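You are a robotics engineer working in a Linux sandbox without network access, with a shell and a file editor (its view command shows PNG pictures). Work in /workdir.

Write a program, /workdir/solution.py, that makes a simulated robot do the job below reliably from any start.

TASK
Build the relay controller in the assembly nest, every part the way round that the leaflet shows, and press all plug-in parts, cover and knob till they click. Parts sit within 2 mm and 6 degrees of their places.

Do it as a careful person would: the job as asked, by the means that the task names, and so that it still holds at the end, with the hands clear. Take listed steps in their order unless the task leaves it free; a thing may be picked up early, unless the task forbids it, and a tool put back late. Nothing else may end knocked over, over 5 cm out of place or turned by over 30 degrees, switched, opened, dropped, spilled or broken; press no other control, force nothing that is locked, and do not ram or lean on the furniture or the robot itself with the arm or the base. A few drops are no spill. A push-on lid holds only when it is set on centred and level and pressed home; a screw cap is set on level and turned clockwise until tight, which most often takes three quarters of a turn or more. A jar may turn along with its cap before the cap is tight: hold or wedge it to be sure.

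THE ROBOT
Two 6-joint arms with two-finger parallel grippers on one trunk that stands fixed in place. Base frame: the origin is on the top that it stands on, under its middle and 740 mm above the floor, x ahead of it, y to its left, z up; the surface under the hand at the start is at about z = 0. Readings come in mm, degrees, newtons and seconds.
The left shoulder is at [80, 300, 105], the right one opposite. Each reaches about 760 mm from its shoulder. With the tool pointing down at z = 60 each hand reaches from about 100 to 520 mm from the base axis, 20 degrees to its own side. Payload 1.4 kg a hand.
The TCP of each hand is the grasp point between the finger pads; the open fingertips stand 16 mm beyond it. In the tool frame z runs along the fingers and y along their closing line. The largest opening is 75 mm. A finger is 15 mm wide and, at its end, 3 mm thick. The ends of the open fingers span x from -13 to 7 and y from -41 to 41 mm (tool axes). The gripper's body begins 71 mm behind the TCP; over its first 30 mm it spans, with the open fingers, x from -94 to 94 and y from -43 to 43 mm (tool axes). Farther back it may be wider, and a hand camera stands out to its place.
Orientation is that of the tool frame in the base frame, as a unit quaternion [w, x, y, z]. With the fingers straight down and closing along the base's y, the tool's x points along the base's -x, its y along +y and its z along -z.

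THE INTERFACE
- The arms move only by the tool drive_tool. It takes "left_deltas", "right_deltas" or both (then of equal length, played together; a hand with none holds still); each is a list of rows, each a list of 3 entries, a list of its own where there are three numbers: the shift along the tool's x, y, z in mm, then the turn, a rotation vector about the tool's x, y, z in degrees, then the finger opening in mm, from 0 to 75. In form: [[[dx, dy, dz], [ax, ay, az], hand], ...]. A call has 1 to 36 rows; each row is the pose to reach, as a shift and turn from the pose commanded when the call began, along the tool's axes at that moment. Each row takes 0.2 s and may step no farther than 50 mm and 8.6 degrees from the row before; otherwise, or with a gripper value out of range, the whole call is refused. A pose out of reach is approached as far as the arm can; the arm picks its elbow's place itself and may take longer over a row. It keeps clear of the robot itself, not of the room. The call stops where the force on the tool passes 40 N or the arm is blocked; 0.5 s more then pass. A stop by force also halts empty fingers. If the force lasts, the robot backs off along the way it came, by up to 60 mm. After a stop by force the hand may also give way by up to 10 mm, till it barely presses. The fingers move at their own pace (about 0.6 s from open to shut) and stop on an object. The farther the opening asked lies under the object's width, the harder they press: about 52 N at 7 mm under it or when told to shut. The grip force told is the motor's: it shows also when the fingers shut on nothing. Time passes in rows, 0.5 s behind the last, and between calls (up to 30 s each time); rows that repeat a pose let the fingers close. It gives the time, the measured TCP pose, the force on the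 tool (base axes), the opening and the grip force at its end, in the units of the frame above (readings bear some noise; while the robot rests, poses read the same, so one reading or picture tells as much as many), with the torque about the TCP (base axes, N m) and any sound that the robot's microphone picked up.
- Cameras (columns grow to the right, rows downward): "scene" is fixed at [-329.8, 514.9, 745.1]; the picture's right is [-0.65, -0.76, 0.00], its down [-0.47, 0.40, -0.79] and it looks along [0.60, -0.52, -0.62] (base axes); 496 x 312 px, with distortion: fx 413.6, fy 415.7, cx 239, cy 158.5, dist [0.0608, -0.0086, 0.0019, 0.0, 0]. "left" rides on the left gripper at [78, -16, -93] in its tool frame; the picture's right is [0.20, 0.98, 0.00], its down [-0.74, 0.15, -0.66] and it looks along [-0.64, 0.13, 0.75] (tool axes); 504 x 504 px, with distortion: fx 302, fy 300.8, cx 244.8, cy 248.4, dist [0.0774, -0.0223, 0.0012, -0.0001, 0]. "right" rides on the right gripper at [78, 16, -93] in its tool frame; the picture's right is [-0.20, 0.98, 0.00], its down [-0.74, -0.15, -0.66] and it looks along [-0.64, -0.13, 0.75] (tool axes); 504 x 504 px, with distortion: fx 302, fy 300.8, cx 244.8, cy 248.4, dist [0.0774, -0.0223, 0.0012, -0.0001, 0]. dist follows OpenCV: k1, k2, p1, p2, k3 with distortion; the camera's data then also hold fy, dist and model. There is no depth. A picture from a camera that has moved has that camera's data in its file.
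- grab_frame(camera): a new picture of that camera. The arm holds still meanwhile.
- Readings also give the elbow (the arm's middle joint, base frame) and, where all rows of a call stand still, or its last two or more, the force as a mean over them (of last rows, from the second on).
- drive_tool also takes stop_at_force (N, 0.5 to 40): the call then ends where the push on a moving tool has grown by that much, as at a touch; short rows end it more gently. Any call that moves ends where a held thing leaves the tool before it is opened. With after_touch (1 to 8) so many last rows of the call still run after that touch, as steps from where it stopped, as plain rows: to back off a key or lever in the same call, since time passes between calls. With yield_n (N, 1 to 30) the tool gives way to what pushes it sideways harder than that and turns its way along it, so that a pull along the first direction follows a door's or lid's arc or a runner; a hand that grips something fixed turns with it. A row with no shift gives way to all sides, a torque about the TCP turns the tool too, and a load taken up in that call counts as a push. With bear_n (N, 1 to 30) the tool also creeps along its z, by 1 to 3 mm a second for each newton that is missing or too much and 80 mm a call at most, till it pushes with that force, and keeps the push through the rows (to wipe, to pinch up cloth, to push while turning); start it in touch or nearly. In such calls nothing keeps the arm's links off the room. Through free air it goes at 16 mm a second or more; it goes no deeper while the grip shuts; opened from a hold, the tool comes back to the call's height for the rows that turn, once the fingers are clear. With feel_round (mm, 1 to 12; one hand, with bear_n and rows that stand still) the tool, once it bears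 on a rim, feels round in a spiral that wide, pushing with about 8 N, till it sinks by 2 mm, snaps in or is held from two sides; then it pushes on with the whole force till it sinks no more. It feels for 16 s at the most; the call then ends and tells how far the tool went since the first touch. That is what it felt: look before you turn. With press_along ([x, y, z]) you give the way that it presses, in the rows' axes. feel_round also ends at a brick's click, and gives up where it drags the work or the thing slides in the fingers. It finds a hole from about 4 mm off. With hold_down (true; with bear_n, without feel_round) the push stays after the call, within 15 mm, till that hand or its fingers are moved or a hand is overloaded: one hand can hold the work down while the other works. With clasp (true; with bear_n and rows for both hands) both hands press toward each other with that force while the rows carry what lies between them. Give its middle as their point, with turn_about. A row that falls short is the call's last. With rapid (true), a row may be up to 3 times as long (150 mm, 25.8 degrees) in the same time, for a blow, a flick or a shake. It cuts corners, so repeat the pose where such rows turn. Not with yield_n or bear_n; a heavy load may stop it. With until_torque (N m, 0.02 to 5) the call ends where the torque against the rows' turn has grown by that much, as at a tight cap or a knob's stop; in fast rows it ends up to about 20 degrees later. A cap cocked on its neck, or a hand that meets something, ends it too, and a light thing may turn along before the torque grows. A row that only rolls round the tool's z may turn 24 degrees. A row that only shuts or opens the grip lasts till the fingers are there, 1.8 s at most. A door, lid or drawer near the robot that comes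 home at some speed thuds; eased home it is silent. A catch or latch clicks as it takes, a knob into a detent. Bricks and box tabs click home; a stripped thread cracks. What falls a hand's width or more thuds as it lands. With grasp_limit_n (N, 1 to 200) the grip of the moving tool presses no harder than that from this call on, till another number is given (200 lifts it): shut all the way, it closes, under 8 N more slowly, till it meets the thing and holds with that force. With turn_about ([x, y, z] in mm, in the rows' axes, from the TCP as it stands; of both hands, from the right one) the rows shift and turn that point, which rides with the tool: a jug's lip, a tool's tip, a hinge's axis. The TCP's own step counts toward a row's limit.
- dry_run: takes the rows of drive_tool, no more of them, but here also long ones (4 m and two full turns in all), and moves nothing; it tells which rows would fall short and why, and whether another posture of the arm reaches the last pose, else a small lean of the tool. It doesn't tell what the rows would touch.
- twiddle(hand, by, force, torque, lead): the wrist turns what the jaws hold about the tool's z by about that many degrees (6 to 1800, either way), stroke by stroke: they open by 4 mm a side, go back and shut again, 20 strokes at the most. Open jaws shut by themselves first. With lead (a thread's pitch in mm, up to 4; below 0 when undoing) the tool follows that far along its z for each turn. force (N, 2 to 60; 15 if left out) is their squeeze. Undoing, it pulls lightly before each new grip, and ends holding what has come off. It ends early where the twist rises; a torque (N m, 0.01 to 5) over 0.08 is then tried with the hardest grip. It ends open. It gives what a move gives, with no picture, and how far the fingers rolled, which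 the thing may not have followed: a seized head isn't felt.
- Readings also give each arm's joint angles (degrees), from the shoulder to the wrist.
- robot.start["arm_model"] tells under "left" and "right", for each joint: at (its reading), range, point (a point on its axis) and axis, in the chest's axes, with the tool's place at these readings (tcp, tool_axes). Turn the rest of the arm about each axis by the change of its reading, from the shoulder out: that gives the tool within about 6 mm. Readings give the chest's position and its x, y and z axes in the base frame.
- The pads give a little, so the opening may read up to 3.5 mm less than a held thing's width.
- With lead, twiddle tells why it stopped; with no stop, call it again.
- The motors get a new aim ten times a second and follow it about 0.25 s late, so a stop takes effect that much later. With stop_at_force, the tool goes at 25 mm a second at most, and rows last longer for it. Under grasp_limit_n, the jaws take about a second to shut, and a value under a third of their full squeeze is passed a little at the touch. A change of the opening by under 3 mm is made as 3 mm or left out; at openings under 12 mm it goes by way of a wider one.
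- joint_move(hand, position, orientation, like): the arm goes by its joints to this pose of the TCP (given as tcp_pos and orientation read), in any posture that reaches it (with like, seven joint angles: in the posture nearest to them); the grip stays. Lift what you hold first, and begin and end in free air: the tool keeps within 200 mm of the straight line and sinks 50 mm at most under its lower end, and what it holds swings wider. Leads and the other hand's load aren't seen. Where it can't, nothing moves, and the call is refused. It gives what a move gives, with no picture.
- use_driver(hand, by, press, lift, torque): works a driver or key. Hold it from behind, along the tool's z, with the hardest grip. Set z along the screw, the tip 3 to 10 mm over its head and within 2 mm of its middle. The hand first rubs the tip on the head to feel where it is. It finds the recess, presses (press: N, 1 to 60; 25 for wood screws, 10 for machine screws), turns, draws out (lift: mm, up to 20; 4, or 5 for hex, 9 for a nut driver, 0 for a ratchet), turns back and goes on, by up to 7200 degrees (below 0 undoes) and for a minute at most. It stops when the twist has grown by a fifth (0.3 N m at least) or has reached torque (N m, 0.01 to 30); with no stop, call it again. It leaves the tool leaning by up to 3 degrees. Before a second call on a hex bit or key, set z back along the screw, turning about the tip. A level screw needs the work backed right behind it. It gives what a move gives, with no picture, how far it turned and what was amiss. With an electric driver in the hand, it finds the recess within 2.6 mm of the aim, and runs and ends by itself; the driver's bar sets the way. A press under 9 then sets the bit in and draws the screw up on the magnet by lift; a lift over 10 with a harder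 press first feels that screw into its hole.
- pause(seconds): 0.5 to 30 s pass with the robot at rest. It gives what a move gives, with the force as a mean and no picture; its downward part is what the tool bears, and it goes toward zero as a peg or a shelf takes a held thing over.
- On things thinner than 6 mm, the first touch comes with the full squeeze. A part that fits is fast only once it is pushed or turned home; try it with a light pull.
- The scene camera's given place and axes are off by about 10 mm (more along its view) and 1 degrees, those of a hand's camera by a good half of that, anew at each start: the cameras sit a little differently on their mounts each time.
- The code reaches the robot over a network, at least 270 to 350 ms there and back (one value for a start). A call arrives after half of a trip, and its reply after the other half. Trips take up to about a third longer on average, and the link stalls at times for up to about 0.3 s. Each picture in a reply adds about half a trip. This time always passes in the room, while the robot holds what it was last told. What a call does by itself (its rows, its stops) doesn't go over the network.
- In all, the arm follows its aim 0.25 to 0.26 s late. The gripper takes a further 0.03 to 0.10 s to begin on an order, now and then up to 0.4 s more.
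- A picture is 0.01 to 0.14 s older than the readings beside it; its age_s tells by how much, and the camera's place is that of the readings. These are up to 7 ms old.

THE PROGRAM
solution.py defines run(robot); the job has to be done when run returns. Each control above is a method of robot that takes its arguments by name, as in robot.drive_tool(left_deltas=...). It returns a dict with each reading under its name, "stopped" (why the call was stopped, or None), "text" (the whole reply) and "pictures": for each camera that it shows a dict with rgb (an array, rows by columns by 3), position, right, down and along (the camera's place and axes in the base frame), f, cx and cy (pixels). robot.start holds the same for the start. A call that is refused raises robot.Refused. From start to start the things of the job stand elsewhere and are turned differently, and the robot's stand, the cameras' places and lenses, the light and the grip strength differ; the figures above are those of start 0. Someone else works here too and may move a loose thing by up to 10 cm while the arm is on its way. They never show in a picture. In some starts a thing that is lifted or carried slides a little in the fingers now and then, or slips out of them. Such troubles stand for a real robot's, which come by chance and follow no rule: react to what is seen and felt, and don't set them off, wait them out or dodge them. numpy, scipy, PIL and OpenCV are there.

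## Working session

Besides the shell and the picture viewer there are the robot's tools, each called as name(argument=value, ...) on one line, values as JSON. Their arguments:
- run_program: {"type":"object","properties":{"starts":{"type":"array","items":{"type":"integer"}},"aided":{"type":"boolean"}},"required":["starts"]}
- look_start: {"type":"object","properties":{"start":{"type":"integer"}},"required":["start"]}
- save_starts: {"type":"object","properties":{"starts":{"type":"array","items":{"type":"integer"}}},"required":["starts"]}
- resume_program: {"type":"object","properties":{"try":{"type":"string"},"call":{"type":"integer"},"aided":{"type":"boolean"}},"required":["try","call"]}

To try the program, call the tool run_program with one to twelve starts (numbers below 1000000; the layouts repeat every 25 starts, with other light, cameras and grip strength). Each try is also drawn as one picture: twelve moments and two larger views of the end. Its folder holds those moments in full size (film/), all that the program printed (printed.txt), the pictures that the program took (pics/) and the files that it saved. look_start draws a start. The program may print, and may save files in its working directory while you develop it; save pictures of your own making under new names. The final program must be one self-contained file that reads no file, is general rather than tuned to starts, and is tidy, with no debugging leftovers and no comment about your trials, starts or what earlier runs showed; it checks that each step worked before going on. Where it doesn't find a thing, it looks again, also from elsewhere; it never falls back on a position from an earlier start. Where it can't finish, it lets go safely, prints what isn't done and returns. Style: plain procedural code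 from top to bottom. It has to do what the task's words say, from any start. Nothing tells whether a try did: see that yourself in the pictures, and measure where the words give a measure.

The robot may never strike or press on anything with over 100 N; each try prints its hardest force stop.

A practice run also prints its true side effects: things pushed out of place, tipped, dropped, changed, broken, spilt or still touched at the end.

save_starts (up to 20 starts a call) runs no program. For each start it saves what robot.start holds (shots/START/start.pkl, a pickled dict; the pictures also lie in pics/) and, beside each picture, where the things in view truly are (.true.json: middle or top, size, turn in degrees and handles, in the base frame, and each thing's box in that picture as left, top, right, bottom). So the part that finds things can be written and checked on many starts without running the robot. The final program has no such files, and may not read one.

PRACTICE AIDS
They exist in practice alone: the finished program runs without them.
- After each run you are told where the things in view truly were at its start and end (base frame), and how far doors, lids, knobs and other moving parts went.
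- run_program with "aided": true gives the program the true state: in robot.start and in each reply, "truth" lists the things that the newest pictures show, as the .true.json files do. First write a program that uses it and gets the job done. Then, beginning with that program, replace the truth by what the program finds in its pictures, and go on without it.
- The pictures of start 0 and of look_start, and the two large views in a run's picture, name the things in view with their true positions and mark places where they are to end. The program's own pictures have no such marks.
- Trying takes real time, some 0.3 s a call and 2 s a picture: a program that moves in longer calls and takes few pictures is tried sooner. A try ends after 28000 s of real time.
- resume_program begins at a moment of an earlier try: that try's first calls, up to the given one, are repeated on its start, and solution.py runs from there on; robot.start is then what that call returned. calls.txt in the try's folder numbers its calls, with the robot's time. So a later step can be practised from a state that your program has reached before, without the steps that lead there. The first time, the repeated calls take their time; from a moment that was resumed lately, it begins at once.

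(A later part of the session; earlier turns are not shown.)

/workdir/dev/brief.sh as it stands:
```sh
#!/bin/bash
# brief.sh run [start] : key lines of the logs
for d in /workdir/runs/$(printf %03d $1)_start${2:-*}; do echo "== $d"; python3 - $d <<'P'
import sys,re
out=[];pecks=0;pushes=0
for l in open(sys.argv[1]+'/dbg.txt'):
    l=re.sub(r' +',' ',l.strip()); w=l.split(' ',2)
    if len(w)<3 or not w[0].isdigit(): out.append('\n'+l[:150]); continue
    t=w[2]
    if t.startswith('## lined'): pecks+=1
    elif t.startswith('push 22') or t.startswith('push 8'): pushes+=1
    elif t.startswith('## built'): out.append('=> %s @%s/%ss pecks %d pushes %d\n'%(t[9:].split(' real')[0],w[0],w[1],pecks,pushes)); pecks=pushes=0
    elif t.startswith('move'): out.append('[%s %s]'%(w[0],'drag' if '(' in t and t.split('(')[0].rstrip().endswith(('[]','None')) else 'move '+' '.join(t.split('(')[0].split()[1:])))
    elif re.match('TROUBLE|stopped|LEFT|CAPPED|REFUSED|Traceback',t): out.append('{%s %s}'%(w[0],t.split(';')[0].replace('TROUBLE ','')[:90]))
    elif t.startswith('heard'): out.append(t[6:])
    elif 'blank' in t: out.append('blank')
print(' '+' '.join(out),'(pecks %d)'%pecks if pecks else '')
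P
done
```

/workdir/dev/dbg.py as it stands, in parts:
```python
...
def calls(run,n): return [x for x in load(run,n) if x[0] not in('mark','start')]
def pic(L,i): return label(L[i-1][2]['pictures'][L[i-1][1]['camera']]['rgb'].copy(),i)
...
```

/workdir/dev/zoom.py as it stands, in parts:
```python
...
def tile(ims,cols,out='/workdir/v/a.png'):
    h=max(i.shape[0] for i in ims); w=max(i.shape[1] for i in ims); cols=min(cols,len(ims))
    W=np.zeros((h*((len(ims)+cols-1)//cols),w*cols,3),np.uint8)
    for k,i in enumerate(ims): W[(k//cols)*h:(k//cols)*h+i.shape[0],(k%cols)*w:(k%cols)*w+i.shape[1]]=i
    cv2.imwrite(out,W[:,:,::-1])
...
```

```bash
cd /workdir/dev; ./brief.sh 21
```

```text
== /workdir/runs/021_start200
 [26 move teal relay] [44 move fuse] [61 drag] [78 move base] [85 drag] {103 the fingers missed the base} => base @140/249s pecks 1 pushes 1
 => board @197/329s pecks 3 pushes 2
 snap => yellow relay @273/450s pecks 3 pushes 3
 [278 move teal relay] snap => teal relay @366/609s pecks 3 pushes 2
 snap => second yellow relay @426/722s pecks 2 pushes 2
 [431 move fuse] snap => fuse @474/812s pecks 1 pushes 1
 snap => display @506/868s pecks 1 pushes 1
 snap => cover @546/935s pecks 1 pushes 1
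 snap => knob @577/996s pecks 1 pushes 1
 snap => orange plug @646/1108s pecks 3 pushes 2
 [651 drag] [662 move green plug] snap => green plug @736/1272s pecks 3 pushes 2
 
== /workdir/runs/021_start202
 [26 move yellow relay] [45 move teal relay] [63 move base] => base @107/192s pecks 1 pushes 1
 => board @145/263s pecks 1 pushes 1
 snap => yellow relay @199/372s pecks 1 pushes 1
 snap => teal relay @247/466s pecks 1 pushes 1
 snap => second yellow relay @318/579s pecks 3 pushes 2
 [342 move fuse] snap => fuse @378/696s pecks 1 pushes 1
 snap => display @409/771s pecks 1 pushes 1
 [413 drag] [421 move cover] {595 the cover doesn't go in} [597 move cover] snap => cover @658/1156s pecks 12 pushes 8
 blank snap => knob @704/1248s pecks 1 pushes 1
 snap => orange plug @749/1337s pecks 1 pushes 1
 snap => green plug @888/1578s pecks 6 pushes 6
 
== /workdir/runs/021_start203
 [30 drag] [40 move fuse] [59 move green plug] [79 move second yellow relay] thud {89 stopped: stopped in row 18 (left hand): the held thing left the tool} {91 the left arm was stopped on its way: stopped in row 18 (left hand): the held thing left th} {92 the second yellow relay slipped out of the fingers} => base @124/252s pecks 1 pushes 1
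 => board @219/387s pecks 5 pushes 4
 {229 the yellow relay isn't where it was} [233 move yellow relay] snap => yellow relay @295/546s pecks 1 pushes 1
 {302 the right arm was stopped on its way: None} {311 REFUSED joint_move it found no way there} {313 the right arm was stopped on its way: None} [320 move teal relay] snap => teal relay @541/950s pecks 10 pushes 11
 snap {672 stopped: stopped in row 9 (right hand): the arm was blocked (hand on something outside)} => second yellow relay @675/1124s pecks 9 pushes 6
 snap => fuse @740/1236s pecks 2 pushes 2
 snap => display @772/1311s pecks 1 pushes 1
 [778 drag] [786 drag] blank blank blank blank {886 the cover can't be found} blank blank blank blank blank {992 CAPPED} 
== /workdir/runs/021_start209
 [26 move yellow relay] => base @77/147s pecks 1 pushes 1
 => board @116/219s pecks 1 pushes 1
 snap => yellow relay @176/327s pecks 2 pushes 2
 [181 drag] {185 the right arm can't reach that far} blank blank blank blank [209 drag] {210 stopped: stopped in row 25 (right hand): the force on the tool passed its limit at 40 N (t} {212 the right arm was stopped on its way: stopped in row 25 (right hand): the force on the too} [218 drag] [228 drag] [238 move teal relay] snap => teal relay @336/625s pecks 4 pushes 4
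 [342 move second yellow relay] snap => second yellow relay @411/771s pecks 2 pushes 2
 [417 move fuse] snap => fuse @479/920s pecks 1 pushes 1
 [485 drag] [496 drag] {500 the right arm was stopped on its way: None} [504 drag] {509 stopped: stopped in row 1 (right hand): the force on the tool passed its limit at 40 N (th} {510 the right hand was stopped} {514 the right arm was stopped on its way: None} {518 the right arm was stopped on its way: None} {521 stopped: stopped in row 3 (right hand): the force on the tool passed its limit at 40 N (th} {523 the right arm was stopped on its way: stopped in row 3 (right hand): the force on the tool} {526 stopped: stopped in row 2 (right hand): the force on the tool passed its limit at 40 N (th} {528 the right arm was stopped on its way: stopped in row 2 (right hand): the force on the tool} {532 the right arm was stopped on its way: None} {536 the right arm was stopped on its way: None} {540 the right arm was stopped on its way: None} {544 the right arm was stopped on its way: None} 
== /workdir/runs/021_start215
 [24 move base] [39 move base] {44 stopped: stopped in row 1 (left hand): the held thing left the tool} {47 the fingers missed the base} => base @81/147s pecks 1 pushes 1
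 => board @113/209s pecks 1 pushes 1
 snap => yellow relay @157/295s pecks 1 pushes 1
 snap => teal relay @205/381s pecks 1 pushes 1
 [231 move second yellow relay] snap => second yellow relay @265/492s pecks 1 pushes 1
 {297 the fingers missed the fuse} [299 move fuse] [332 move fuse] snap => fuse @402/725s pecks 4 pushes 4
 [407 move display] snap => display @461/840s pecks 2 pushes 2
 {625 the cover doesn't go in} [627 move cover] {630 the cover doesn't sit between the fingers as it should} [632 move cover] {634 the cover doesn't sit between the fingers as it should} [636 move cover] {638 the cover doesn't sit between the fingers as it should} [640 move cover] {642 the cover doesn't sit between the fingers as it should} [644 move cover] {646 the cover doesn't sit between the fingers as it should} [648 move cover] {650 the cover doesn't sit between the fingers as it should} [652 move cover] {654 the cover doesn't sit between the fingers as it should} [656 move cover] {658 the cover doesn't sit between the fingers as it should} [660 move cover] {662 the cover doesn't sit between the fingers as it should} [664 move cover] [668 move cover] [672 move cover] [676 move cover] (pecks 10)
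== /workdir/runs/021_start222
 => base @52/98s pecks 1 pushes 1
 => board @96/160s pecks 2 pushes 1
 snap => yellow relay @153/254s pecks 2 pushes 2
 snap => teal relay @210/348s pecks 2 pushes 2
 snap => second yellow relay @252/425s pecks 1 pushes 1
 snap => fuse @332/545s pecks 4 pushes 4
 snap => display @363/608s pecks 1 pushes 1
 [366 move cover] snap => cover @410/696s pecks 1 pushes 1
 snap => knob @440/753s pecks 1 pushes 1
 snap => orange plug @482/831s pecks 1 pushes 1
 snap => green plug @532/921s pecks 2 pushes 1
 
```

```bash
cd /workdir/dev; cat w.sh; ./w.sh 21 215 461 545 | cut -c1-150 | head -120
```

```text
#!/bin/bash
# w.sh run start from to [pattern]
awk -v a=$3 -v b=$4 '$1>=a && $1<=b' /workdir/runs/$(printf %03d $1)_start$2/dbg.txt | grep -E "${5:-watch|push|stopped|heard|TROUBLE|lined}" | sed 's/  */ /g; s/real.*//; s/; the commanded.*//; s/np.float64//g; s/\[ /[/g' | cut -c1-150
 476 876 watch [-1.4 2.2 55.4 -1.2 -0.1 0.8]
 479 879 watch [0.8 0.5 53.1 -0.7 0.3 0.2]
 482 882 watch [-0.5 0.5 18.7 -1.3 0.4 -0. ]
 487 890 ## lined cover 
 490 892 watch [0.6 1.3 8.8 -0.3 -0.1 -0.1]
 491 896 push 22 [1.4, -1.5, 26.8]
 495 898 watch [1.1 2.1 6.4 -0.7 -1.6 0.3]
 498 901 watch [0.5 2.3 9.1 -1.3 -1.3 0.7]
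 505 910 ## lined cover 
 508 912 watch [6.8 -5.6 9.6 0.9 -1.2 -0.3]
 509 919 push 22 [1.1, -0.6, 24.5]
 513 922 watch [2.2 1.3 6.9 0.1 -1.2 0.5]
 516 924 watch [5.2 -0.8 11.7 -0.6 -1.3 -0. ]
 523 936 ## lined cover 
 526 938 watch [1.4 -1.4 9.3 0.2 -0.3 0. ]
 527 945 push 22 [1.6, 0.0, 23.4]
 531 947 watch [-1.5 1.8 5.4 0.6 -2.4 0.5]
 534 950 watch [1.8 -1.3 9.9 0.2 -2.2 0. ]
 538 958 ## lined cover 
 541 960 watch [1. -1.3 9.2 0.2 -0.7 0.1]
 542 966 push 22 [0.6, -0.6, 25.5]
```

```bash
cd /workdir/dev; cat dbg.py
```

```text
from lib import *
import lib,pickle,time,sys
from zoom import zoom,tile,load,frames
np.set_printoptions(precision=2,suppress=True,linewidth=200)
def overlay(pic,scene,cam=None,box=None,s=400,gamma=.8,ks=None,pad=10):
    cam=camera_pose(pic) if cam is None else cam; sc=[(m,inverse(cam)@T) for m,T in scene]
    SS=[edge_samples(pic,*sc[k],sc[:k]+sc[k+1:]) for k in (ks or range(len(sc)))]; SS=[S for S in SS if S is not None]
    if box is None:
        if SS: p=np.vstack([S['pixels'] for S in SS]); box=np.r_[p.min(0)-pad,p.max(0)+pad].astype(int)
        else: box=np.array([0,0,504,504])
    box=np.array(box)
    if s>50: s=s/max(box[2]-box[0],box[3]-box[1])
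    im=zoom(pic['rgb'],[int(b) for b in box],s,gamma,grid=0)
    for S in SS:
        for p,h in zip((S['pixels']-box[:2]+.5)*s-.5,S['coloured']): cv2.circle(im,(int(p[0]*16),int(p[1]*16)),12,(255,0,255) if h else (0,255,255),-1,cv2.LINE_AA,4)
    return im
def label(im,t): cv2.putText(im,str(t),(3,14),0,.5,(255,0,0),1); return im
class Start:
    def __init__(s,L): s.start=L[0][2]
def replay(run,n,tags=None):
    """{tag: (state at the mark, pictures taken since the previous mark)}"""
    L=load(run,n); begin(Start(L)); out={}; raw=[]
    for name,k,r in L[1:]:
        if name=='grab_frame': raw.append((r['pictures'][k['camera']],k['camera'],dict(NOW['joints']),dict(NOW['gap'])))
        elif name=='mark':
            if tags is None or k['tag'] in tags: out[k['tag']]=(r,raw)
            raw=[]
        elif isinstance(r,dict) and 'left_tcp_pos' in r: note(r)
    return out
def enter(state,raw=()):
    NOW.update(pickle.loads(pickle.dumps(state))); keep=dict(NOW['joints']),dict(NOW['gap']); P=[]
    for p,h,j,g in raw:
        NOW['joints'],NOW['gap']=j,g; P.append(develop(p,h))
    NOW['joints'],NOW['gap']=keep
    return P
def marks(run,n):
    """list of (tag, call, state, raw pictures since the previous mark)"""
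    L=load(run,n); begin(Start(L)); out=[]; raw=[]
    for name,k,r in L[1:]:
        if name=='grab_frame': raw.append((r['pictures'][k['camera']],k['camera'],dict(NOW['joints']),dict(NOW['gap'])))
        elif name=='mark': out.append((k['tag'],k['call'],r,raw)); raw=[]
        elif isinstance(r,dict) and 'left_tcp_pos' in r: note(r)
    return out
def at(run,n,call,M={}):
    if (run,n) not in M: M.clear(); M[run,n]=marks(run,n)
    tag,c,st,raw=next(m for m in M[run,n] if m[1]>=call); return enter(st,raw)
def scene_of(*names): return [(SHAPES[NOW['things'][k]['kind']],NOW['things'][k]['pose']) for k in names]
def calls(run,n): return [x for x in load(run,n) if x[0] not in('mark','start')]
def pic(L,i): return label(L[i-1][2]['pictures'][L[i-1][1]['camera']]['rgb'].copy(),i)
def last_pic(L,i):
    while L[i-1][0]!='grab_frame': i-=1
    return pic(L,i)
def asm(T=None):
    nest=NOW['things']['nest']['pose']; T=nest if T is None else T
    return [(SHAPES[t['kind']],T@inverse(nest)@t['pose']) for t in NOW['things'].values() if t['built'] or t['name']=='nest']
def held(): return [(SHAPES[t['kind']],t['pose']) for t in NOW['held'].values()]
```

```bash
cd /workdir/dev; ./w.sh 21 215 461 516 . | head -70; python - <<'E'
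from dbg import *
L=calls(21,215)
ims=[pic(L,i) for i in (481,482,489,490,494,495,507,508)]
tile(ims,4)
E
```

```text
 461 840 ## built display 
 464 851 cover 1 left q 0.83 lead 4174 [446.8 357.8 0.6] [0. -0.01 1. ]
 464 851 carry cover ('left', 14) None
 464 851 ## plan cover 
 466 860 hover q 0.85 [-3.1 2.8 1.4 -0.1 -0. 0.9]
 467 862 settled 0 [-0.71 0.64 -0.51]
 470 866 closed [-0.6 -0.5 1. -0. 0.1 0. ] 55.6 56
 472 867 held q 0.81 [0.81] [-0.5 0.5 -0.6 0. 0.1 0. ] 2
 472 867 carry cover ('left', 0) None
 472 867 ## held cover 
 476 876 anchor left q 0.83 33 [-0.01 -0.69 0.04]
 476 876 anchor right q 0.57 181 [0.94 -0.64 0.8 ]
 476 876 held q 0.82 [0.82] [1.9 1.8 1.5 1.2 0.2 -0.6] 2
 476 876 watch [-1.4 2.2 55.4 -1.2 -0.1 0.8]
 477 879 settled 0 [0.1 0.33 4.68]
 479 879 anchor left q 0.80 32 [-0.01 -0.53 0.03]
 479 879 anchor right q 0.58 167 [0.07 0.09 0.02]
 479 879 held q 0.80 [0.8] [-0.4 0.7 0.2 0.2 0. -0.2] 2
 479 879 watch [0.8 0.5 53.1 -0.7 0.3 0.2]
 480 882 settled 0 [0.3 1.05 1.55]
 482 882 anchor left q 0.76 31 [0.9 -0.22 0.43]
 482 882 anchor right q 0.61 121 [0.79 -1.72 1.74]
 482 882 held q 0.81 [0.81] [1.4 1.2 1.7 0.9 0.3 0. ] 2
 482 882 watch [-0.5 0.5 18.7 -1.3 0.4 -0. ]
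 487 890 settled 4 [-0.21 0.17 0.44]
 487 890 aim [0. 0.]
 487 890 ## lined cover 
 490 892 anchor left q 0.69 36 [-0.79 -0.53 -0.88]
 490 892 anchor right q 0.71 112 [0.32 -1.15 1.04]
 490 892 held q 0.80 [0.8] [-0.1 0.9 0.2 0.6 0.2 0. ] 2
 490 892 watch [0.6 1.3 8.8 -0.3 -0.1 -0.1]
 491 896 push 22 [1.4, -1.5, 26.8]
 495 898 anchor left q 0.52 32 [-0. -0.57 -0.21]
 495 898 anchor right q 0.71 110 [0.59 -0.8 1.1 ]
 495 898 held q 0.81 [0.81] [0.4 1.2 1.9 0.6 -1.1 -0.2] 2
 495 898 watch [1.1 2.1 6.4 -0.7 -1.6 0.3]
 498 901 anchor left q 0.52 34 [0.02 -0.52 -0.19]
 498 901 anchor right q 0.78 130 [0.55 -0.32 0.59]
 498 901 held q 0.81 [0.81] [-0.2 0.3 0.8 0.5 0.1 -0.2] 2
 498 901 watch [0.5 2.3 9.1 -1.3 -1.3 0.7]
 505 910 settled 6 [-1.2 -0.06 0.09]
 505 910 aim [0. -0.35]
 505 910 ## lined cover 
 508 912 anchor left q 0.43 40 [1.23 2.23 0.64]
 508 912 anchor right q 0.77 111 [-0.25 0.74 -0.64]
 508 912 held q 0.66 [0.57, 0.79] [-4.9 -5.2 -4.5 -0.4 -0.9 1.1] 13
 508 912 watch [6.8 -5.6 9.6 0.9 -1.2 -0.3]
 509 919 push 22 [1.1, -0.6, 24.5]
 513 922 anchor left q 0.80 37 [0.43 -2.93 -0.82]
 513 922 anchor right q 0.78 109 [0.04 -0.03 0.19]
 513 922 held q 0.82 [0.82] [3.8 7.4 3.6 1.1 0.3 -0.3] 2
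 513 922 watch [2.2 1.3 6.9 0.1 -1.2 0.5]
 516 924 anchor left q 0.50 60 [0.45 0.22 0.93]
 516 924 anchor right q 0.77 127 [0.33 -1.05 1.06]
 516 924 held q 0.54 [0.32, 0.81] [-4.1 -1.7 -1.9 0.5 -0.5 0.2] 13
 516 924 watch [5.2 -0.8 11.7 -0.6 -1.3 -0. ]
```

View /workdir/v/a.png

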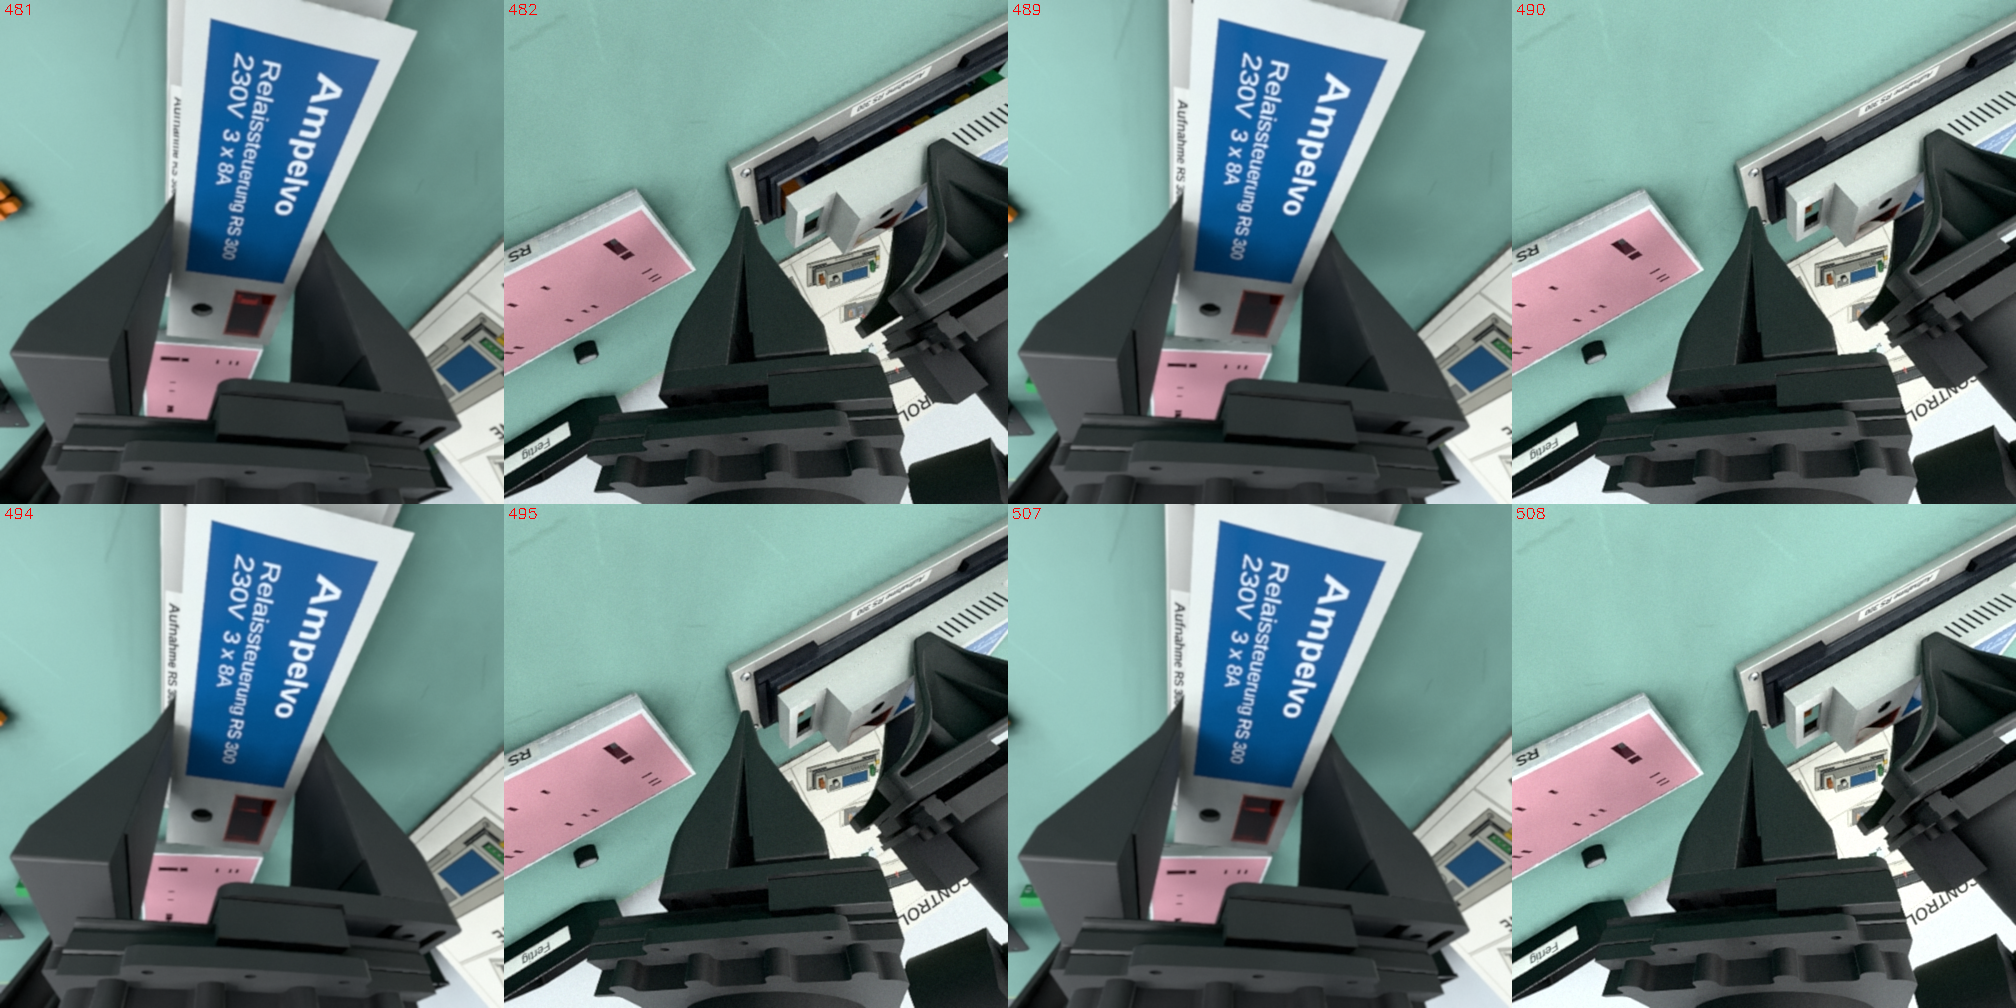

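```bash
cd /workdir; sed -n 1,250p src/40_vision.py
```

```text
# ---------------------------------------------------------------- seeing
# A picture is the robot's dict with a few more entries. A scene is a list of (shape, pose).

def project(picture, points):
    """Pixels of points given in the camera's frame."""
    depth = np.maximum(points[..., 2], 1)
    x, y = points[..., 0] / depth, points[..., 1] / depth
    k1, k2, p1, p2 = picture["dist"][:4]
    r = np.minimum(x * x + y * y, 2.0)
    gain = 1 + k1 * r + k2 * r * r
    return np.stack([picture["f"] * (x * gain + 2 * p1 * x * y + p2 * (r + 2 * x * x)) + picture["cx"],
                     picture["fy"] * (y * gain + p1 * (r + 2 * y * y) + 2 * p2 * x * y) + picture["cy"]], -1)


def rays(picture, pixels):
    """Directions in the camera's frame, with z = 1, of some pixels."""
    lens = np.array([[picture["f"], 0, picture["cx"]], [0, picture["fy"], picture["cy"]], [0, 0, 1]])
    flat = cv2.undistortPoints(np.array(pixels, float).reshape(-1, 1, 2), lens, np.array(picture["dist"], float))[:, 0]
    return np.column_stack([flat, np.ones(len(flat))])


def camera_pose(picture):
    return tool_pose(picture["hand"], picture["joints"]) @ camera_seat(picture["hand"])


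def cast(scene, directions):
    """Depth, paint, face normal and scene index of what rays meet; the scene is in the camera's frame."""
    count = len(directions)
    nearness, paint = np.full(count, 1e-6, np.float32), np.zeros(count, int)
    normal, owner = np.zeros((count, 3)), np.full(count, -1)
    columns = directions.T.astype(np.float32)
    for index, (shape, T) in enumerate(scene):
        planes = shape["planes"] @ inverse(T)
        scaled = (planes[..., :3] / -planes[..., 3:]).astype(np.float32)
        front, solids = planes[..., 3] > 0, np.arange(len(planes))[:, None]
        sides = []
        for side, filler in ((front, 9), (~front & planes[..., :3].any(2), -9)):
            order = np.argsort(~side, 1, "stable")[:, :max(1, side.sum(1).max())]
            rows = np.where(side[solids, order, None], scaled[solids, order], np.float32([0, 0, filler]))
            sides.append((order, (rows.reshape(-1, 3) @ columns).reshape(*order.shape, count)))
        enter = sides[0][1].min(1)
        enter[(enter < sides[1][1].max(1)) | (enter > 1)] = 0
        hit = np.flatnonzero(enter.max(0) > nearness)
        solid = enter[:, hit].argmax(0)
        nearness[hit], owner[hit], paint[hit] = enter[solid, hit], index, shape["paint"][solid]
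        normal[hit] = planes[solid, sides[0][0][solid, sides[0][1][solid, :, hit].argmin(1)], :3]
    return 1 / nearness, paint, normal, owner


def overlapping(picture, scene, pixels):
    """Those members of a scene in the camera's frame that may show among some pixels."""
    low, high = pixels.min(0) - 6, pixels.max(0) + 6
    kept = []
    for shape, T in scene:
        corners = moved(T, shape["corners"])
        outline = project(picture, corners)
        if corners[:, 2].max() > 0 and (corners[:, 2].min() < 10 or (outline.max(0) > low).all() and (outline.min(0) < high).all()):
            kept.append((shape, T))
    return kept


def edge_samples(picture, shape, T, others):
    """Points on those edges of a shape that should show, with the change of colour across each."""
    dots = shape["dots"]
    points, tangents = moved(T, dots[:, :3]), dots[:, 3:6] @ T[:3, :3].T
    pixels = project(picture, points)
    along = project(picture, points + 0.1 * tangents) - pixels
    scale = np.linalg.norm(along, axis=1) * 10
    inside = (points[:, 2] > 20) & (pixels > 4).all(1) & (pixels < np.array(picture["rgb"].shape[1::-1]) - 5).all(1)
    run = np.cumsum(inside * scale * np.linalg.norm(np.diff(dots[:, :3], axis=0, prepend=0), axis=1).clip(0, 3))
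    spaced = np.diff(run // max(2.5, run[-1] / 2500), prepend=-1) > 0
    index = np.flatnonzero(inside & spaced & (dots[:, 6] * scale > 0.9))
    index = index[~picture["covered"][pixels[index, 1].astype(int), pixels[index, 0].astype(int)]]
    if len(index) < 6:
        return None
    scene = [(shape, T)] + overlapping(picture, others, pixels[index])
    index = index[cast(scene, points[index] / points[index, 2:])[0] > points[index, 2] - 0.25]
    if len(index) < 6:
        return None
    across = unit(along[index])[:, ::-1] * (-1, 1)
    sight, aside = points[index] / points[index, 2:], np.column_stack([across, np.zeros(len(index))]) / picture["f"]
    (depth_a, paint_a, normal_a, owner_a), (depth_b, paint_b, normal_b, owner_b) = (cast(scene, sight + s * aside) for s in (-0.4, 0.4))
    coloured = paint_a != paint_b
    folded = ((normal_a * normal_b).sum(1) < 0.85) | (np.abs(depth_a - depth_b) > 2.5)
    width = np.where(coloured, 1.4, 3.0)[:, None]
    alone = (cast(scene, sight - width * aside)[1] == paint_a) & (cast(scene, sight + width * aside)[1] == paint_b)
    keep = (coloured | folded) & alone & ((owner_a == 0) | (owner_b == 0))
    if keep.sum() < 6:
        return None
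    return dict(points=dots[index[keep], :3], pixels=pixels[index[keep]], across=across[keep], coloured=coloured[keep],
                change=unit(PALETTE[paint_b] - PALETTE[paint_a])[keep])


def find_edges(picture, samples, reach):
    """Adds to each sample the offsets and strengths of the best edges within reach pixels across it."""
    offsets = np.arange(-reach - 1, reach + 1.01, 0.5)
    line = samples["pixels"][:, None] + samples["across"][:, None] * offsets[:, None]
    along = samples["across"][:, None, ::-1] * (1, -1)
    profile = sum(cv2.remap(picture["colour"], (line + k * along).astype(np.float32), None, cv2.INTER_CUBIC,
                            borderMode=cv2.BORDER_REPLICATE) for k in (-1, 0, 1)) / 3
    slope = (profile[:, 3:] + profile[:, 2:-1] - profile[:, 1:-2] - profile[:, :-3]) / 2
    offsets = (offsets[3:] + offsets[:-3]) / 2
    score = np.where(samples["coloured"][:, None], (slope * samples["change"][:, None]).sum(2), np.linalg.norm(slope, axis=2))
    middle = score[:, 1:-1]
    peaks = np.where((middle > score[:, :-2]) & (middle >= score[:, 2:]) & (middle > 2), middle, 0)
    best, row = np.argsort(-peaks, 1)[:, :4], np.arange(len(peaks))[:, None]
    a, b, c = score[row, best], score[row, best + 1], score[row, best + 2]
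    samples["offsets"] = offsets[best + 1] + 0.5 * np.clip(0.5 * (a - c) / np.minimum(a - 2 * b + c, -1e-6), -0.5, 0.5)
    strength = peaks[row, best]
    samples["strength"] = strength / (strength.max(1, keepdims=True) + 1e-6) * strength / (strength + 8)


def match_edges(samples, expected, width):
    """For each sample, the offset of the edge that it most likely belongs to, and how sure that is."""
    weights = samples["strength"] * np.exp(-0.5 * ((samples["offsets"] - expected[:, None]) / width) ** 2)
    total = weights.sum(1)
    return (weights * samples["offsets"]).sum(1) / (total + 1e-12), total / (total + 0.1)


def edge_equations(samples, slopes, step, width):
    target, weight = match_edges(samples, slopes @ step, width)
    weight = weight * np.where(samples["coloured"], 1, 0.5) / (4 * max(width, 0.6) ** 2)
    return slopes.T @ (slopes * weight[:, None]), slopes.T @ (weight * target)


def fit(views, shape, T, spread, widths=(4, 2, 1.2, 0.8), frame=None, play=(1, 0)):
    """Draws a shape onto the edges in some views, each a (picture, camera pose, scene of other things).

    spread tells how far T may be off, in mm and degrees along the axes of frame. play tells how many mm each of
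    several views may be off by itself: in any direction, and along its line of sight.
    Gives the pose, the share of the edges that were found, and what each view tells.
    """
    frame = pose(None, moved(T, shape["middle"])) if frame is None else frame
    local = inverse(frame) @ T
    stiffness = np.diag(1 / variances(spread))
    sights = [np.append(unit((inverse(frame) @ camera)[:3, 3]), (0, 0, 0)) * play[1] for _, camera, _ in views]
    plays = [np.diag(variances([play[0]] * 3 + [0.3] * 3)) * (len(views) > 1) + np.outer(sight, sight) for sight in sights]
    state, offsets = np.zeros(6), np.zeros((len(views), 6))
    for width in widths:
        terms = []
        for k, (picture, camera, others) in enumerate(views):
            back = inverse(camera)
            carrier = back @ frame @ twist(state) @ twist(offsets[k])
            samples = edge_samples(picture, shape, carrier @ local, [(s, back @ P) for s, P in others])
            if samples is not None:
                find_edges(picture, samples, int(2.5 * width + 1))
                points = moved(local, samples["points"])
                seen = moved(carrier, points)
                pull = np.column_stack([samples["across"], -(samples["across"] * seen[:, :2]).sum(1) / seen[:, 2]])
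                pull = pull * picture["f"] / seen[:, 2:] @ carrier[:3, :3]
                terms.append(dict(picture=picture, view=k, seen=carrier, samples=samples, step=np.zeros(6), before=offsets[k].copy(),
                                  slopes=np.hstack([pull, np.cross(points, pull)])))
        if not terms:
            return T, 0.0, []
        for narrow in np.linspace(width, 0.55 * width, 5):
            for term in terms:
                term["matrix"], term["vector"] = edge_equations(term["samples"], term["slopes"], term["step"], narrow)
                soften = np.linalg.inv(np.eye(6) + term["matrix"] @ plays[term["view"]])
                term["firm"], term["pull"] = soften @ term["matrix"], soften @ (term["vector"] + term["matrix"] @ term["before"])
            step = np.linalg.solve(stiffness + sum(t["firm"] for t in terms), sum(t["pull"] for t in terms) - stiffness @ state)
            for term in terms:
                offsets[term["view"]] = plays[term["view"]] @ (term["pull"] - term["firm"] @ step)
                term["step"] = step + offsets[term["view"]] - term["before"]
        state = untwist(twist(state) @ twist(step))
    sightings = []
    for term in terms:
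        found = match_edges(term["samples"], term["slopes"] @ term["step"], 0.6)[1][term["samples"]["coloured"]]
        sightings.append(dict({key: term[key] for key in ("view", "seen", "matrix", "vector")}, local=local, found=found.sum(),
                              sought=len(found) + 3, hand=term["picture"]["hand"], joints=term["picture"]["joints"]))
    return frame @ twist(state) @ local, sum(s["found"] for s in sightings) / sum(s["sought"] for s in sightings), sightings


# Ranges of hue (degrees), saturation and brightness of each paint, once the colours are balanced on the mat.
TINTS = {"mat": (152, 190, 0.115, 0.4, 65, 235), "pale": (-99, 399, -1, 0.13, 95, 999), "dark": (-99, 399, -1, 2, -99, 92),
         "yellow": (39, 62, 0.3, 2, 70, 999), "orange": (11, 38, 0.35, 2, 50, 999), "red": (-14, 10, 0.4, 2, 50, 999),
         "teal": (175, 192, 0.41, 2, 55, 999), "green": (115, 155, 0.37, 2, 40, 999), "pcb": (154, 174, 0.38, 2, 40, 220),
         "blue": (196, 226, 0.36, 2, 52, 999), "pink": (-45, -6, 0.1, 0.4, 110, 999), "grey": (190, 270, -1, 0.4, -99, 160)}


def tint_table():
    """For 64 levels of red, green and blue: the odds, from 0 to 255, of each paint."""
    levels = np.arange(64, dtype=np.float32) * 5 + 2.5
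    hue, saturation, value = cv2.cvtColor(np.array(np.meshgrid(levels, levels, levels, indexing="ij")).reshape(3, 1, -1).T.copy(),
                                          cv2.COLOR_RGB2HSV)[:, 0].T
    odds = np.ones((len(hue), len(PAINTS)))
    for paint, ranges in TINTS.items():
        for k, (level, soft) in enumerate([((hue + 60) % 360 - 60, 6), (saturation, 0.07), (value, 40)]):
            odds[:, PAINTS.index(paint)] *= np.clip(np.minimum(level - ranges[2 * k], ranges[2 * k + 1] - level) / soft + 0.5, 0, 1)
    odds[:, PAINTS.index("dark")] *= 1 - 0.7 * odds[:, 3:9].max(1)
    odds[:, PAINTS.index("grey")] = odds[:, [PAINTS.index("grey"), PAINTS.index("dark")]].max(1)
    odds[:, PAINTS.index("hole")] = odds[:, PAINTS.index("dark")]
    odds[:, PAINTS.index("steel")] = odds[:, PAINTS.index("digits")] = np.maximum(1 - odds[:, 3:11].max(1) - 0.7 * odds[:, 0], 0)
    return (odds * 255).astype(np.uint8)


TINT_TABLE = tint_table()


def outline_mask(picture, placed, grow=0):
    """The pixels covered by some (bulk, pose in the world)."""
    mask = np.zeros(picture["rgb"].shape[:2], np.uint8)
    back = inverse(camera_pose(picture))
    for bulk, T in placed:
        x, y, z = (back @ T @ bulk["middle"])[:3]
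        for cloud in bulk["clouds"] if max(abs(x), abs(y)) - z < 1.5 * bulk["radius"] else []:
            points = moved(back @ T, cloud)
            if points[:, 2].min() < 40:
                points = np.vstack([(points[::3, None] + (points - points[::3, None]) * part).reshape(-1, 3) for part in (0.25, 0.5, 0.75, 1)])
            points = points[(points[:, 2] > 15) & (np.abs(points[:, :2]).max(1) < 3 * points[:, 2])]
            if len(points):
                cv2.fillConvexPoly(mask, cv2.convexHull(project(picture, points).round().astype(np.int32)), 1)
    return cv2.dilate(mask, np.ones((2 * grow + 1, 2 * grow + 1), np.uint8)) > 0


def cover_robot(picture):
    """Marks where the robot shows in a picture: all of it as hidden, and as covered but for its fingers and what lies behind a held thing."""
    back = inverse(camera_pose(picture))
    depth = min([(back @ tool_pose(hand))[2, 3] for hand in NOW["held"]], default=np.inf)
    seen, covering = [], [(FIXTURES, np.eye(4))]
    for hand, (q, gap) in picture["hands"].items():
        frames = true_chain(hand, q)
        gripper = gripper_bulks(hand, frames[-1], gap)
        body = gripper[4:5] + link_bulks(frames)[:4] if hand == picture["hand"] else gripper[4:] + link_bulks(frames)
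        seen += gripper[:4] + body
        covering += [(bulk, T) for bulk, T in body if (back @ T @ bulk["middle"])[2] < depth]
    picture["covered"] = outline_mask(picture, covering, 2)
    picture["robot"] = picture["hidden"] = picture["covered"] | outline_mask(picture, seen, 3)


def develop(picture, hand):
    """Adds the joint angles at a picture, its colours balanced on the mat, and the odds of each paint."""
    flange = pose(nearest_rotation(np.column_stack([picture[key] for key in ("right", "down", "along")])), picture["position"])
    colour = picture["rgb"].astype(np.float32)
    red, green, blue = colour[::4, ::4].reshape(-1, 3).T
    mat = (red > 0.62 * green) & (red < 0.86 * green) & (blue > 0.87 * green) & (blue < 1.06 * green) & (green > 80)
    if mat.mean() > 0.04:
        NOW["balance"][hand] = PALETTE[0] / np.median([red[mat], green[mat], blue[mat]], 1)
    colour *= NOW["balance"][hand].astype(np.float32)
    levels = np.minimum(cv2.GaussianBlur(colour, (3, 3), 0.6) // 5, 63).astype(int)
    joints = dict(NOW["joints"], **{hand: unchain(hand, flange @ inverse(MOUNT[hand]), slack=1)})
    picture = dict(picture, hand=hand, joints=joints[hand], hands={h: (joints[h], NOW["gap"][h]) for h in SIDE},
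                   colour=colour, odds=TINT_TABLE[levels @ (4096, 64, 1)])
    picture["ground"] = picture["odds"][..., 0]
    cover_robot(picture)
    return picture


def snap(hand):
    return develop(NOW["robot"].grab_frame(camera=hand)["pictures"][hand], hand)
```

```bash
cd /workdir/dev; ./w.sh 21 203 340 675 "watch|push|heard|aim|held teal|held second|built" | awk '{$2="";printf "%s%s", $0, ($3=="aim"||$3=="push")?" | ":" "; if($3=="aim")print ""}' | sed 's/watch//g; s/push \([0-9]*\) \[[^]]*\]/P\1/g' | cut -c1-330; echo; ./w.sh 21 203 372 400 "anchor|held"
```

```text
366  ## held teal relay 374   [3.8 1.7 20. -1.4 -0.3 0.4] 377   [0.4 -1.8 14.4 -0.8 1.3 -0.4] 380  aim [0. 0.] | 
383   [0.2 1.1 9.4 1.4 -1.1 -0.2] 384  P22 | 388   [-0.4 2.1 9.2 2.7 -0.5 -0.7] 391   [-0.8 1.8 9. 3.1 -0.4 -0.8] 392  aim [0. -0.35] | 
395   [-0.6 0. 9.6 0.6 0.6 -0.5] 396  P22 | 400   [-1.4 0.2 10. 0.9 2. -0.2] 403   [-0.9 0.3 9.8 0.7 1. -0.3] 410  aim [0.7 -0.35] | 
413   [0. 0.6 9.2 0.7 0.4 0. ] 414  P22 | 418   [1.3 -1.4 6. 0.6 0.5 -0.4] 421   [1.9 -3.1 8.8 0.2 0.1 -0.5] 422  aim [0.7 -0.7] | 
425   [1.3 -1. 5.9 -0. 0.1 -0.4] 426  P22 | 430   [1.1 -1. 5.9 0.4 0.4 -0.3] 433   [1.4 -1.6 9.4 0.4 0.1 -0.3] 434  aim [-0.7 -1.05] | 
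437   [0.2 -0.8 5.7 0. 0.1 -0.1] 438  P22 | 442   [0.2 -0.7 5.7 0.4 0.1 -0. ] 445   [0.4 -1.4 9.4 -0.1 -0.1 0.3] 447  aim [-1.75 -0.35] | 
450   [0.3 -0.8 5.7 0.3 0.1 -0.2] 451  P22 | 455   [0.4 -0.7 5.7 0.4 -0.2 -0.4] 458   [0.7 -2. 8.8 -0.2 -0.6 -0.1] 465  aim [-1.75 0. ] | 
468   [-0.5 1. 5.7 0.2 0.3 -0.6] 469  P22 | 473   [-0.7 1. 5.7 0.3 0.9 -0.6] 476   [0.2 -0.3 8.3 0. 0.4 -0.7] 483  aim [-2.1 -0.35] | 
486   [-0.9 1.3 6. 0.6 0.2 -0.5] 487  P22 | 491   [-1. 1.2 5.8 0.9 0.4 -0.6] 494   [-0.6 0.5 8.8 0.6 -0.1 -0.3] 501  aim [-1.75 -0.7 ] | 
504   [-1.1 -0.7 5.7 0. 0.1 -0.3] 505  P22 | 509   [-1. -0.6 5.7 0.1 0.6 -0.4] 512   [-0.6 -1.5 9. -0.4 0.1 -0.2] 513  aim [2.1 0.7] | 
516   [0.2 1. 5.7 -0.1 1.4 0. ] 517  P22 | 521   [-0.2 1.1 2.9 0.2 2.4 0.6] 522  P28 | 523  P32 | 527   [-0.1 1.1 2.7 0.1 2.8 0.5] 538  heard snap 538  P22 | 541  ## built teal relay 565  ## held second yellow relay 570   [2.3 1.6 17.1 0.2 0.4 -0.1] 574   [-0.2 -0.8 16.2 0.5 0.4 -0.4] 575  aim [0. 0.] | 
578   [0.2 -2.4 5.3 -0. 0.6 -0.4] 581   [0.4 -2.4 8.9 0. 0.4 -0.5] 585  aim [0. 0.] | 
588   [-0.4 -3.4 7.2 0.5 1.2 -0.2] 589  P22 | 593   [-0.5 -2.8 6.9 1.4 1.4 -0.4] 596   [1.1 -2.8 8.8 1.2 0.4 -0.4] 599  aim [0. 0.] | 
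602   [-2.7 0.8 8.9 -0.2 1.3 -0.3] 605   [-2.6 0.6 9.1 -0.4 0.8 -0. ] 606  aim [0. 0.] | 
609   [-1.8 -1.2 8.4 -0.1 0.8 -0.2] 610  P22 | 614   [-1.1 -0.2 7.6 0.9 1.6 -0.5] 617   [-0.4 0.2 7.9 1. 1.4 -0.2] 619  aim [0. 0.] | 
622   [-1.7 -0.1 7.9 -0.2 1. -0.1] 623  P22 | 627   [-1.3 0.4 7.9 0.5 1.3 0.9] 630   [-0.6 0.9 9. 0.5 1.1 0.8] 632  aim [0.35 0. ] | 
635   [-1.1 -0.6 7.7 -0.2 1.9 -0.2] 636  P22 | 640   [-1.1 0.4 7.1 0.5 1.9 -0.3] 643   [0.4 0.5 7.9 0.4 2.2 -0.8] 644  aim [0.35 0.35] | 
647   [-0.8 -1.8 7.5 0.3 0.2 0.5] 650   [0.7 -2. 8.7 -0. 4.5 1.5] 651  aim [0.35 0.35] | 
654   [1.2 -0.5 8.3 -0.3 -2.4 -0.7] 655  P22 | 659   [2.7 -0.1 5.1 -0.1 -4.8 -0.9] 662   [2.6 0.1 8.5 0. -4.3 -1.2] 663  aim [0.35 0.7 ] | 
666   [0.6 0.6 5.6 0.2 -0.7 -0.2] 667  P22 | 671   [0.1 0.6 1.3 0.6 -0.9 -0.6] 672  heard snap 675  ## built second yellow relay 

 374 742 anchor left q 0.58 243 [-0.82 -0.76 -0.09]
 374 742 anchor left q 0.42 161 [-0.16 0.02 -0.26]
 374 742 anchor right q 0.63 238 [2.47 -1.57 -0.9 ]
 374 742 anchor right q 0.63 188 [0.01 -0.21 -0.1 ]
 374 742 held q 0.68 [0.66, 0.75] [2. -1.1 -2.3 -0.2 0.7 0.1] 2
 377 745 anchor left q 0.55 204 [0.38 0.3 0.56]
 377 745 anchor left q 0.31 104 [-0.17 0.09 -0.29]
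 377 745 anchor right q 0.62 244 [-0.09 0.04 -0.2 ]
 377 745 anchor right q 0.62 184 [0.03 -0.21 -0.13]
 377 745 held q 0.65 [0.63, 0.71] [1.1 -0.5 -1. 0. -1.6 0.2] 13
 383 752 anchor left q 0.55 210 [0.75 0.49 -0.98]
 383 752 anchor left q 0.32 113 [-0.08 0.32 -0.17]
 383 752 anchor right q 0.66 251 [-0.51 0.47 -0.04]
 383 752 anchor right q 0.58 148 [0.05 0.28 -0.15]
 383 752 held q 0.69 [0.68, 0.71] [-0.2 0.1 -0.3 0.3 1.1 0.1] 2
 388 758 anchor left q 0.57 219 [-1.12 -0.17 0.72]
 388 758 anchor left q 0.32 113 [-0.14 0.29 -0.28]
 388 758 anchor right q 0.68 257 [-0.45 0.09 -0.03]
 388 758 anchor right q 0.58 149 [0.11 0.29 -0.15]
 388 758 held q 0.67 [0.66, 0.71] [0.1 -0. 0.8 -0.1 0.4 0.2] 2
 391 761 anchor left q 0.56 216 [0.05 0.24 0.01]
 391 761 anchor left q 0.30 107 [-0.1 0.22 -0.18]
 391 761 anchor right q 0.67 249 [-0.02 -0.41 0.11]
 391 761 anchor right q 0.56 142 [0.04 0.37 -0.1 ]
 391 761 held q 0.67 [0.66, 0.7] [-0.6 0.2 0.3 0.2 0. 0.1] 2
 395 765 anchor left q 0.55 210 [0.27 0.27 -1.05]
 395 765 anchor left q 0.32 111 [-0.07 0.25 -0.13]
 395 765 anchor right q 0.67 260 [-0.06 -0.23 0.05]
 395 765 anchor right q 0.58 150 [0.04 0.41 -0.05]
 395 765 held q 0.68 [0.67, 0.73] [-0.4 0.2 -0.3 0.5 -0.3 0.3] 13
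 400 772 anchor left q 0.56 209 [-0.48 -0.37 0.96]
 400 772 anchor left q 0.29 97 [-0.05 0.25 -0.18]
 400 772 anchor right q 0.67 254 [-0.02 -0.02 0.38]
 400 772 anchor right q 0.55 144 [0.13 0.4 -0.1 ]
 400 772 held q 0.66 [0.65, 0.69] [0.1 -0.1 0. -0.3 -0.8 -0.2] 13
```

```bash
cd /workdir/dev; ./w.sh 21 202 436 500 "anchor|held|watch|push|aim" | head -60
```

```text
 444 856 held q 0.78 [0.78] [-0.2 1.1 -0.3 -0. 0.1 -0.2] 2
 444 856 ## held cover 
 450 874 anchor left q 0.00 [] [-0. 0. 0.]
 450 874 anchor right q 0.59 167 [0.24 0.42 1.8 ]
 450 874 held q 0.47 [0.47] [-0.1 2.3 1.6 0.3 0.3 2.6] 13
 450 874 watch [1.6 -0.4 51.6 -1.1 -0.1 -2.4]
 454 879 anchor left q 0.78 35 [-0.49 -2.89 0.22]
 454 879 anchor right q 0.61 180 [0.12 -0.05 -0.13]
 454 879 held q 0.41 [0.41] [1.7 1.6 4.7 0.5 -2.8 1.2] 13
 454 879 watch [0.8 1.5 53. -0.5 -3. -1.4]
 457 883 anchor left q 0.45 20 [-0.14 0.83 -0.08]
 457 883 anchor right q 0.61 108 [1.09 0.63 1.14]
 457 883 held q 0.60 [0.6] [-1.2 -6.3 -3.6 -1. 2.8 -2.7] 13
 457 883 watch [-0.2 -5.1 25.1 0.8 2.6 2.9]
 460 889 aim [0. 0.]
 463 891 anchor left q 0.83 33 [-0.2 0.57 -0.96]
 463 891 anchor right q 0.72 87 [-1.46 1.46 1.9 ]
 463 891 held q 0.75 [0.75] [-1.7 -1.6 1.3 -0.1 0.2 0. ] 2
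 463 891 watch [2.3 -0.3 8.7 0.5 0.2 0. ]
 466 894 anchor left q 0.81 37 [-0.03 0.77 -0.06]
 466 894 anchor right q 0.66 97 [-0.36 -0.46 -0.64]
 466 894 held q 0.71 [0.71] [-0.1 0.4 0.1 -0.2 -0.1 -0.3] 2
 466 894 watch [3.3 -2. 11.8 0. 0.1 0.1]
 468 898 aim [0. 0.]
 471 900 anchor left q 0.78 40 [-0.45 0.84 -0.46]
 471 900 anchor right q 0.65 89 [2.97 0.35 -0.05]
 471 900 held q 0.75 [0.75] [3.2 -1. -0.3 -0.1 0.3 0.1] 2
 471 900 watch [-3.6 0.5 2.2 -0. 0.5 -0.2]
 472 903 push 22 [0.7, -0.9, 25.0]
 476 906 anchor left q 0.81 35 [0.02 0.68 -0.1 ]
 476 906 anchor right q 0.69 90 [-0.05 -0.11 -0.14]
 476 906 held q 0.77 [0.77] [0.9 -0. 0.2 -0.1 -0. -0.1] 2
 476 906 watch [-3.9 0.4 2.4 0.3 0.6 -0.1]
 477 910 push 28 [2.5, -3.4, 28.9]
 478 912 push 32 [0.7, -1.3, 31.8]
 482 914 anchor left q 0.75 32 [-0.08 0.99 -0.49]
 482 914 anchor right q 0.67 85 [1.22 0.61 1.13]
 482 914 held q 0.76 [0.76] [1.7 -0.8 1. 0.1 -0.1 0.1] 2
 482 914 watch [-4.9 -0.9 1. 0.1 0.6 -0.2]
 485 917 anchor left q 0.82 32 [-0.09 0.47 -0.27]
 485 917 anchor right q 0.72 92 [-1.82 0.71 1.08]
 485 917 held q 0.73 [0.73] [-2.4 0.3 1. -0.2 0.4 0.2] 2
 485 917 watch [-2.8 -1.6 9. -0.3 0.8 -0.5]
 486 920 aim [0. 0.]
 489 922 anchor left q 0.77 33 [-0.16 0.85 -0.68]
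 489 922 anchor right q 0.70 86 [0.45 0.21 0.35]
 489 922 held q 0.75 [0.75] [-0.1 -1.1 -0.3 0.1 -0.1 0. ] 2
 489 922 watch [0.5 -1.8 5.8 -0. -0.2 0. ]
 490 926 push 22 [1.4, 0.0, 27.3]
 494 928 anchor left q 0.55 47 [-0.24 1.1 -0.04]
 494 928 anchor right q 0.68 84 [0.49 -0.03 -0.02]
 494 928 held q 0.80 [0.85, 0.74] [-5.7 5.2 -1.5 0.4 -2. -0.4] 2
 494 928 watch [8.5 1.3 7.7 -0.1 -1.9 0.6]
 497 931 anchor left q 0.66 41 [-1.85 -0.39 0.3 ]
 497 931 anchor right q 0.68 84 [-0.36 -0.18 -0.38]
 497 931 held q 0.78 [0.85, 0.69] [0.5 0.3 -0.4 -0.1 0. -0. ] 2
 497 931 watch [10.6 0.7 10.3 -0.4 -2. 0.7]
```

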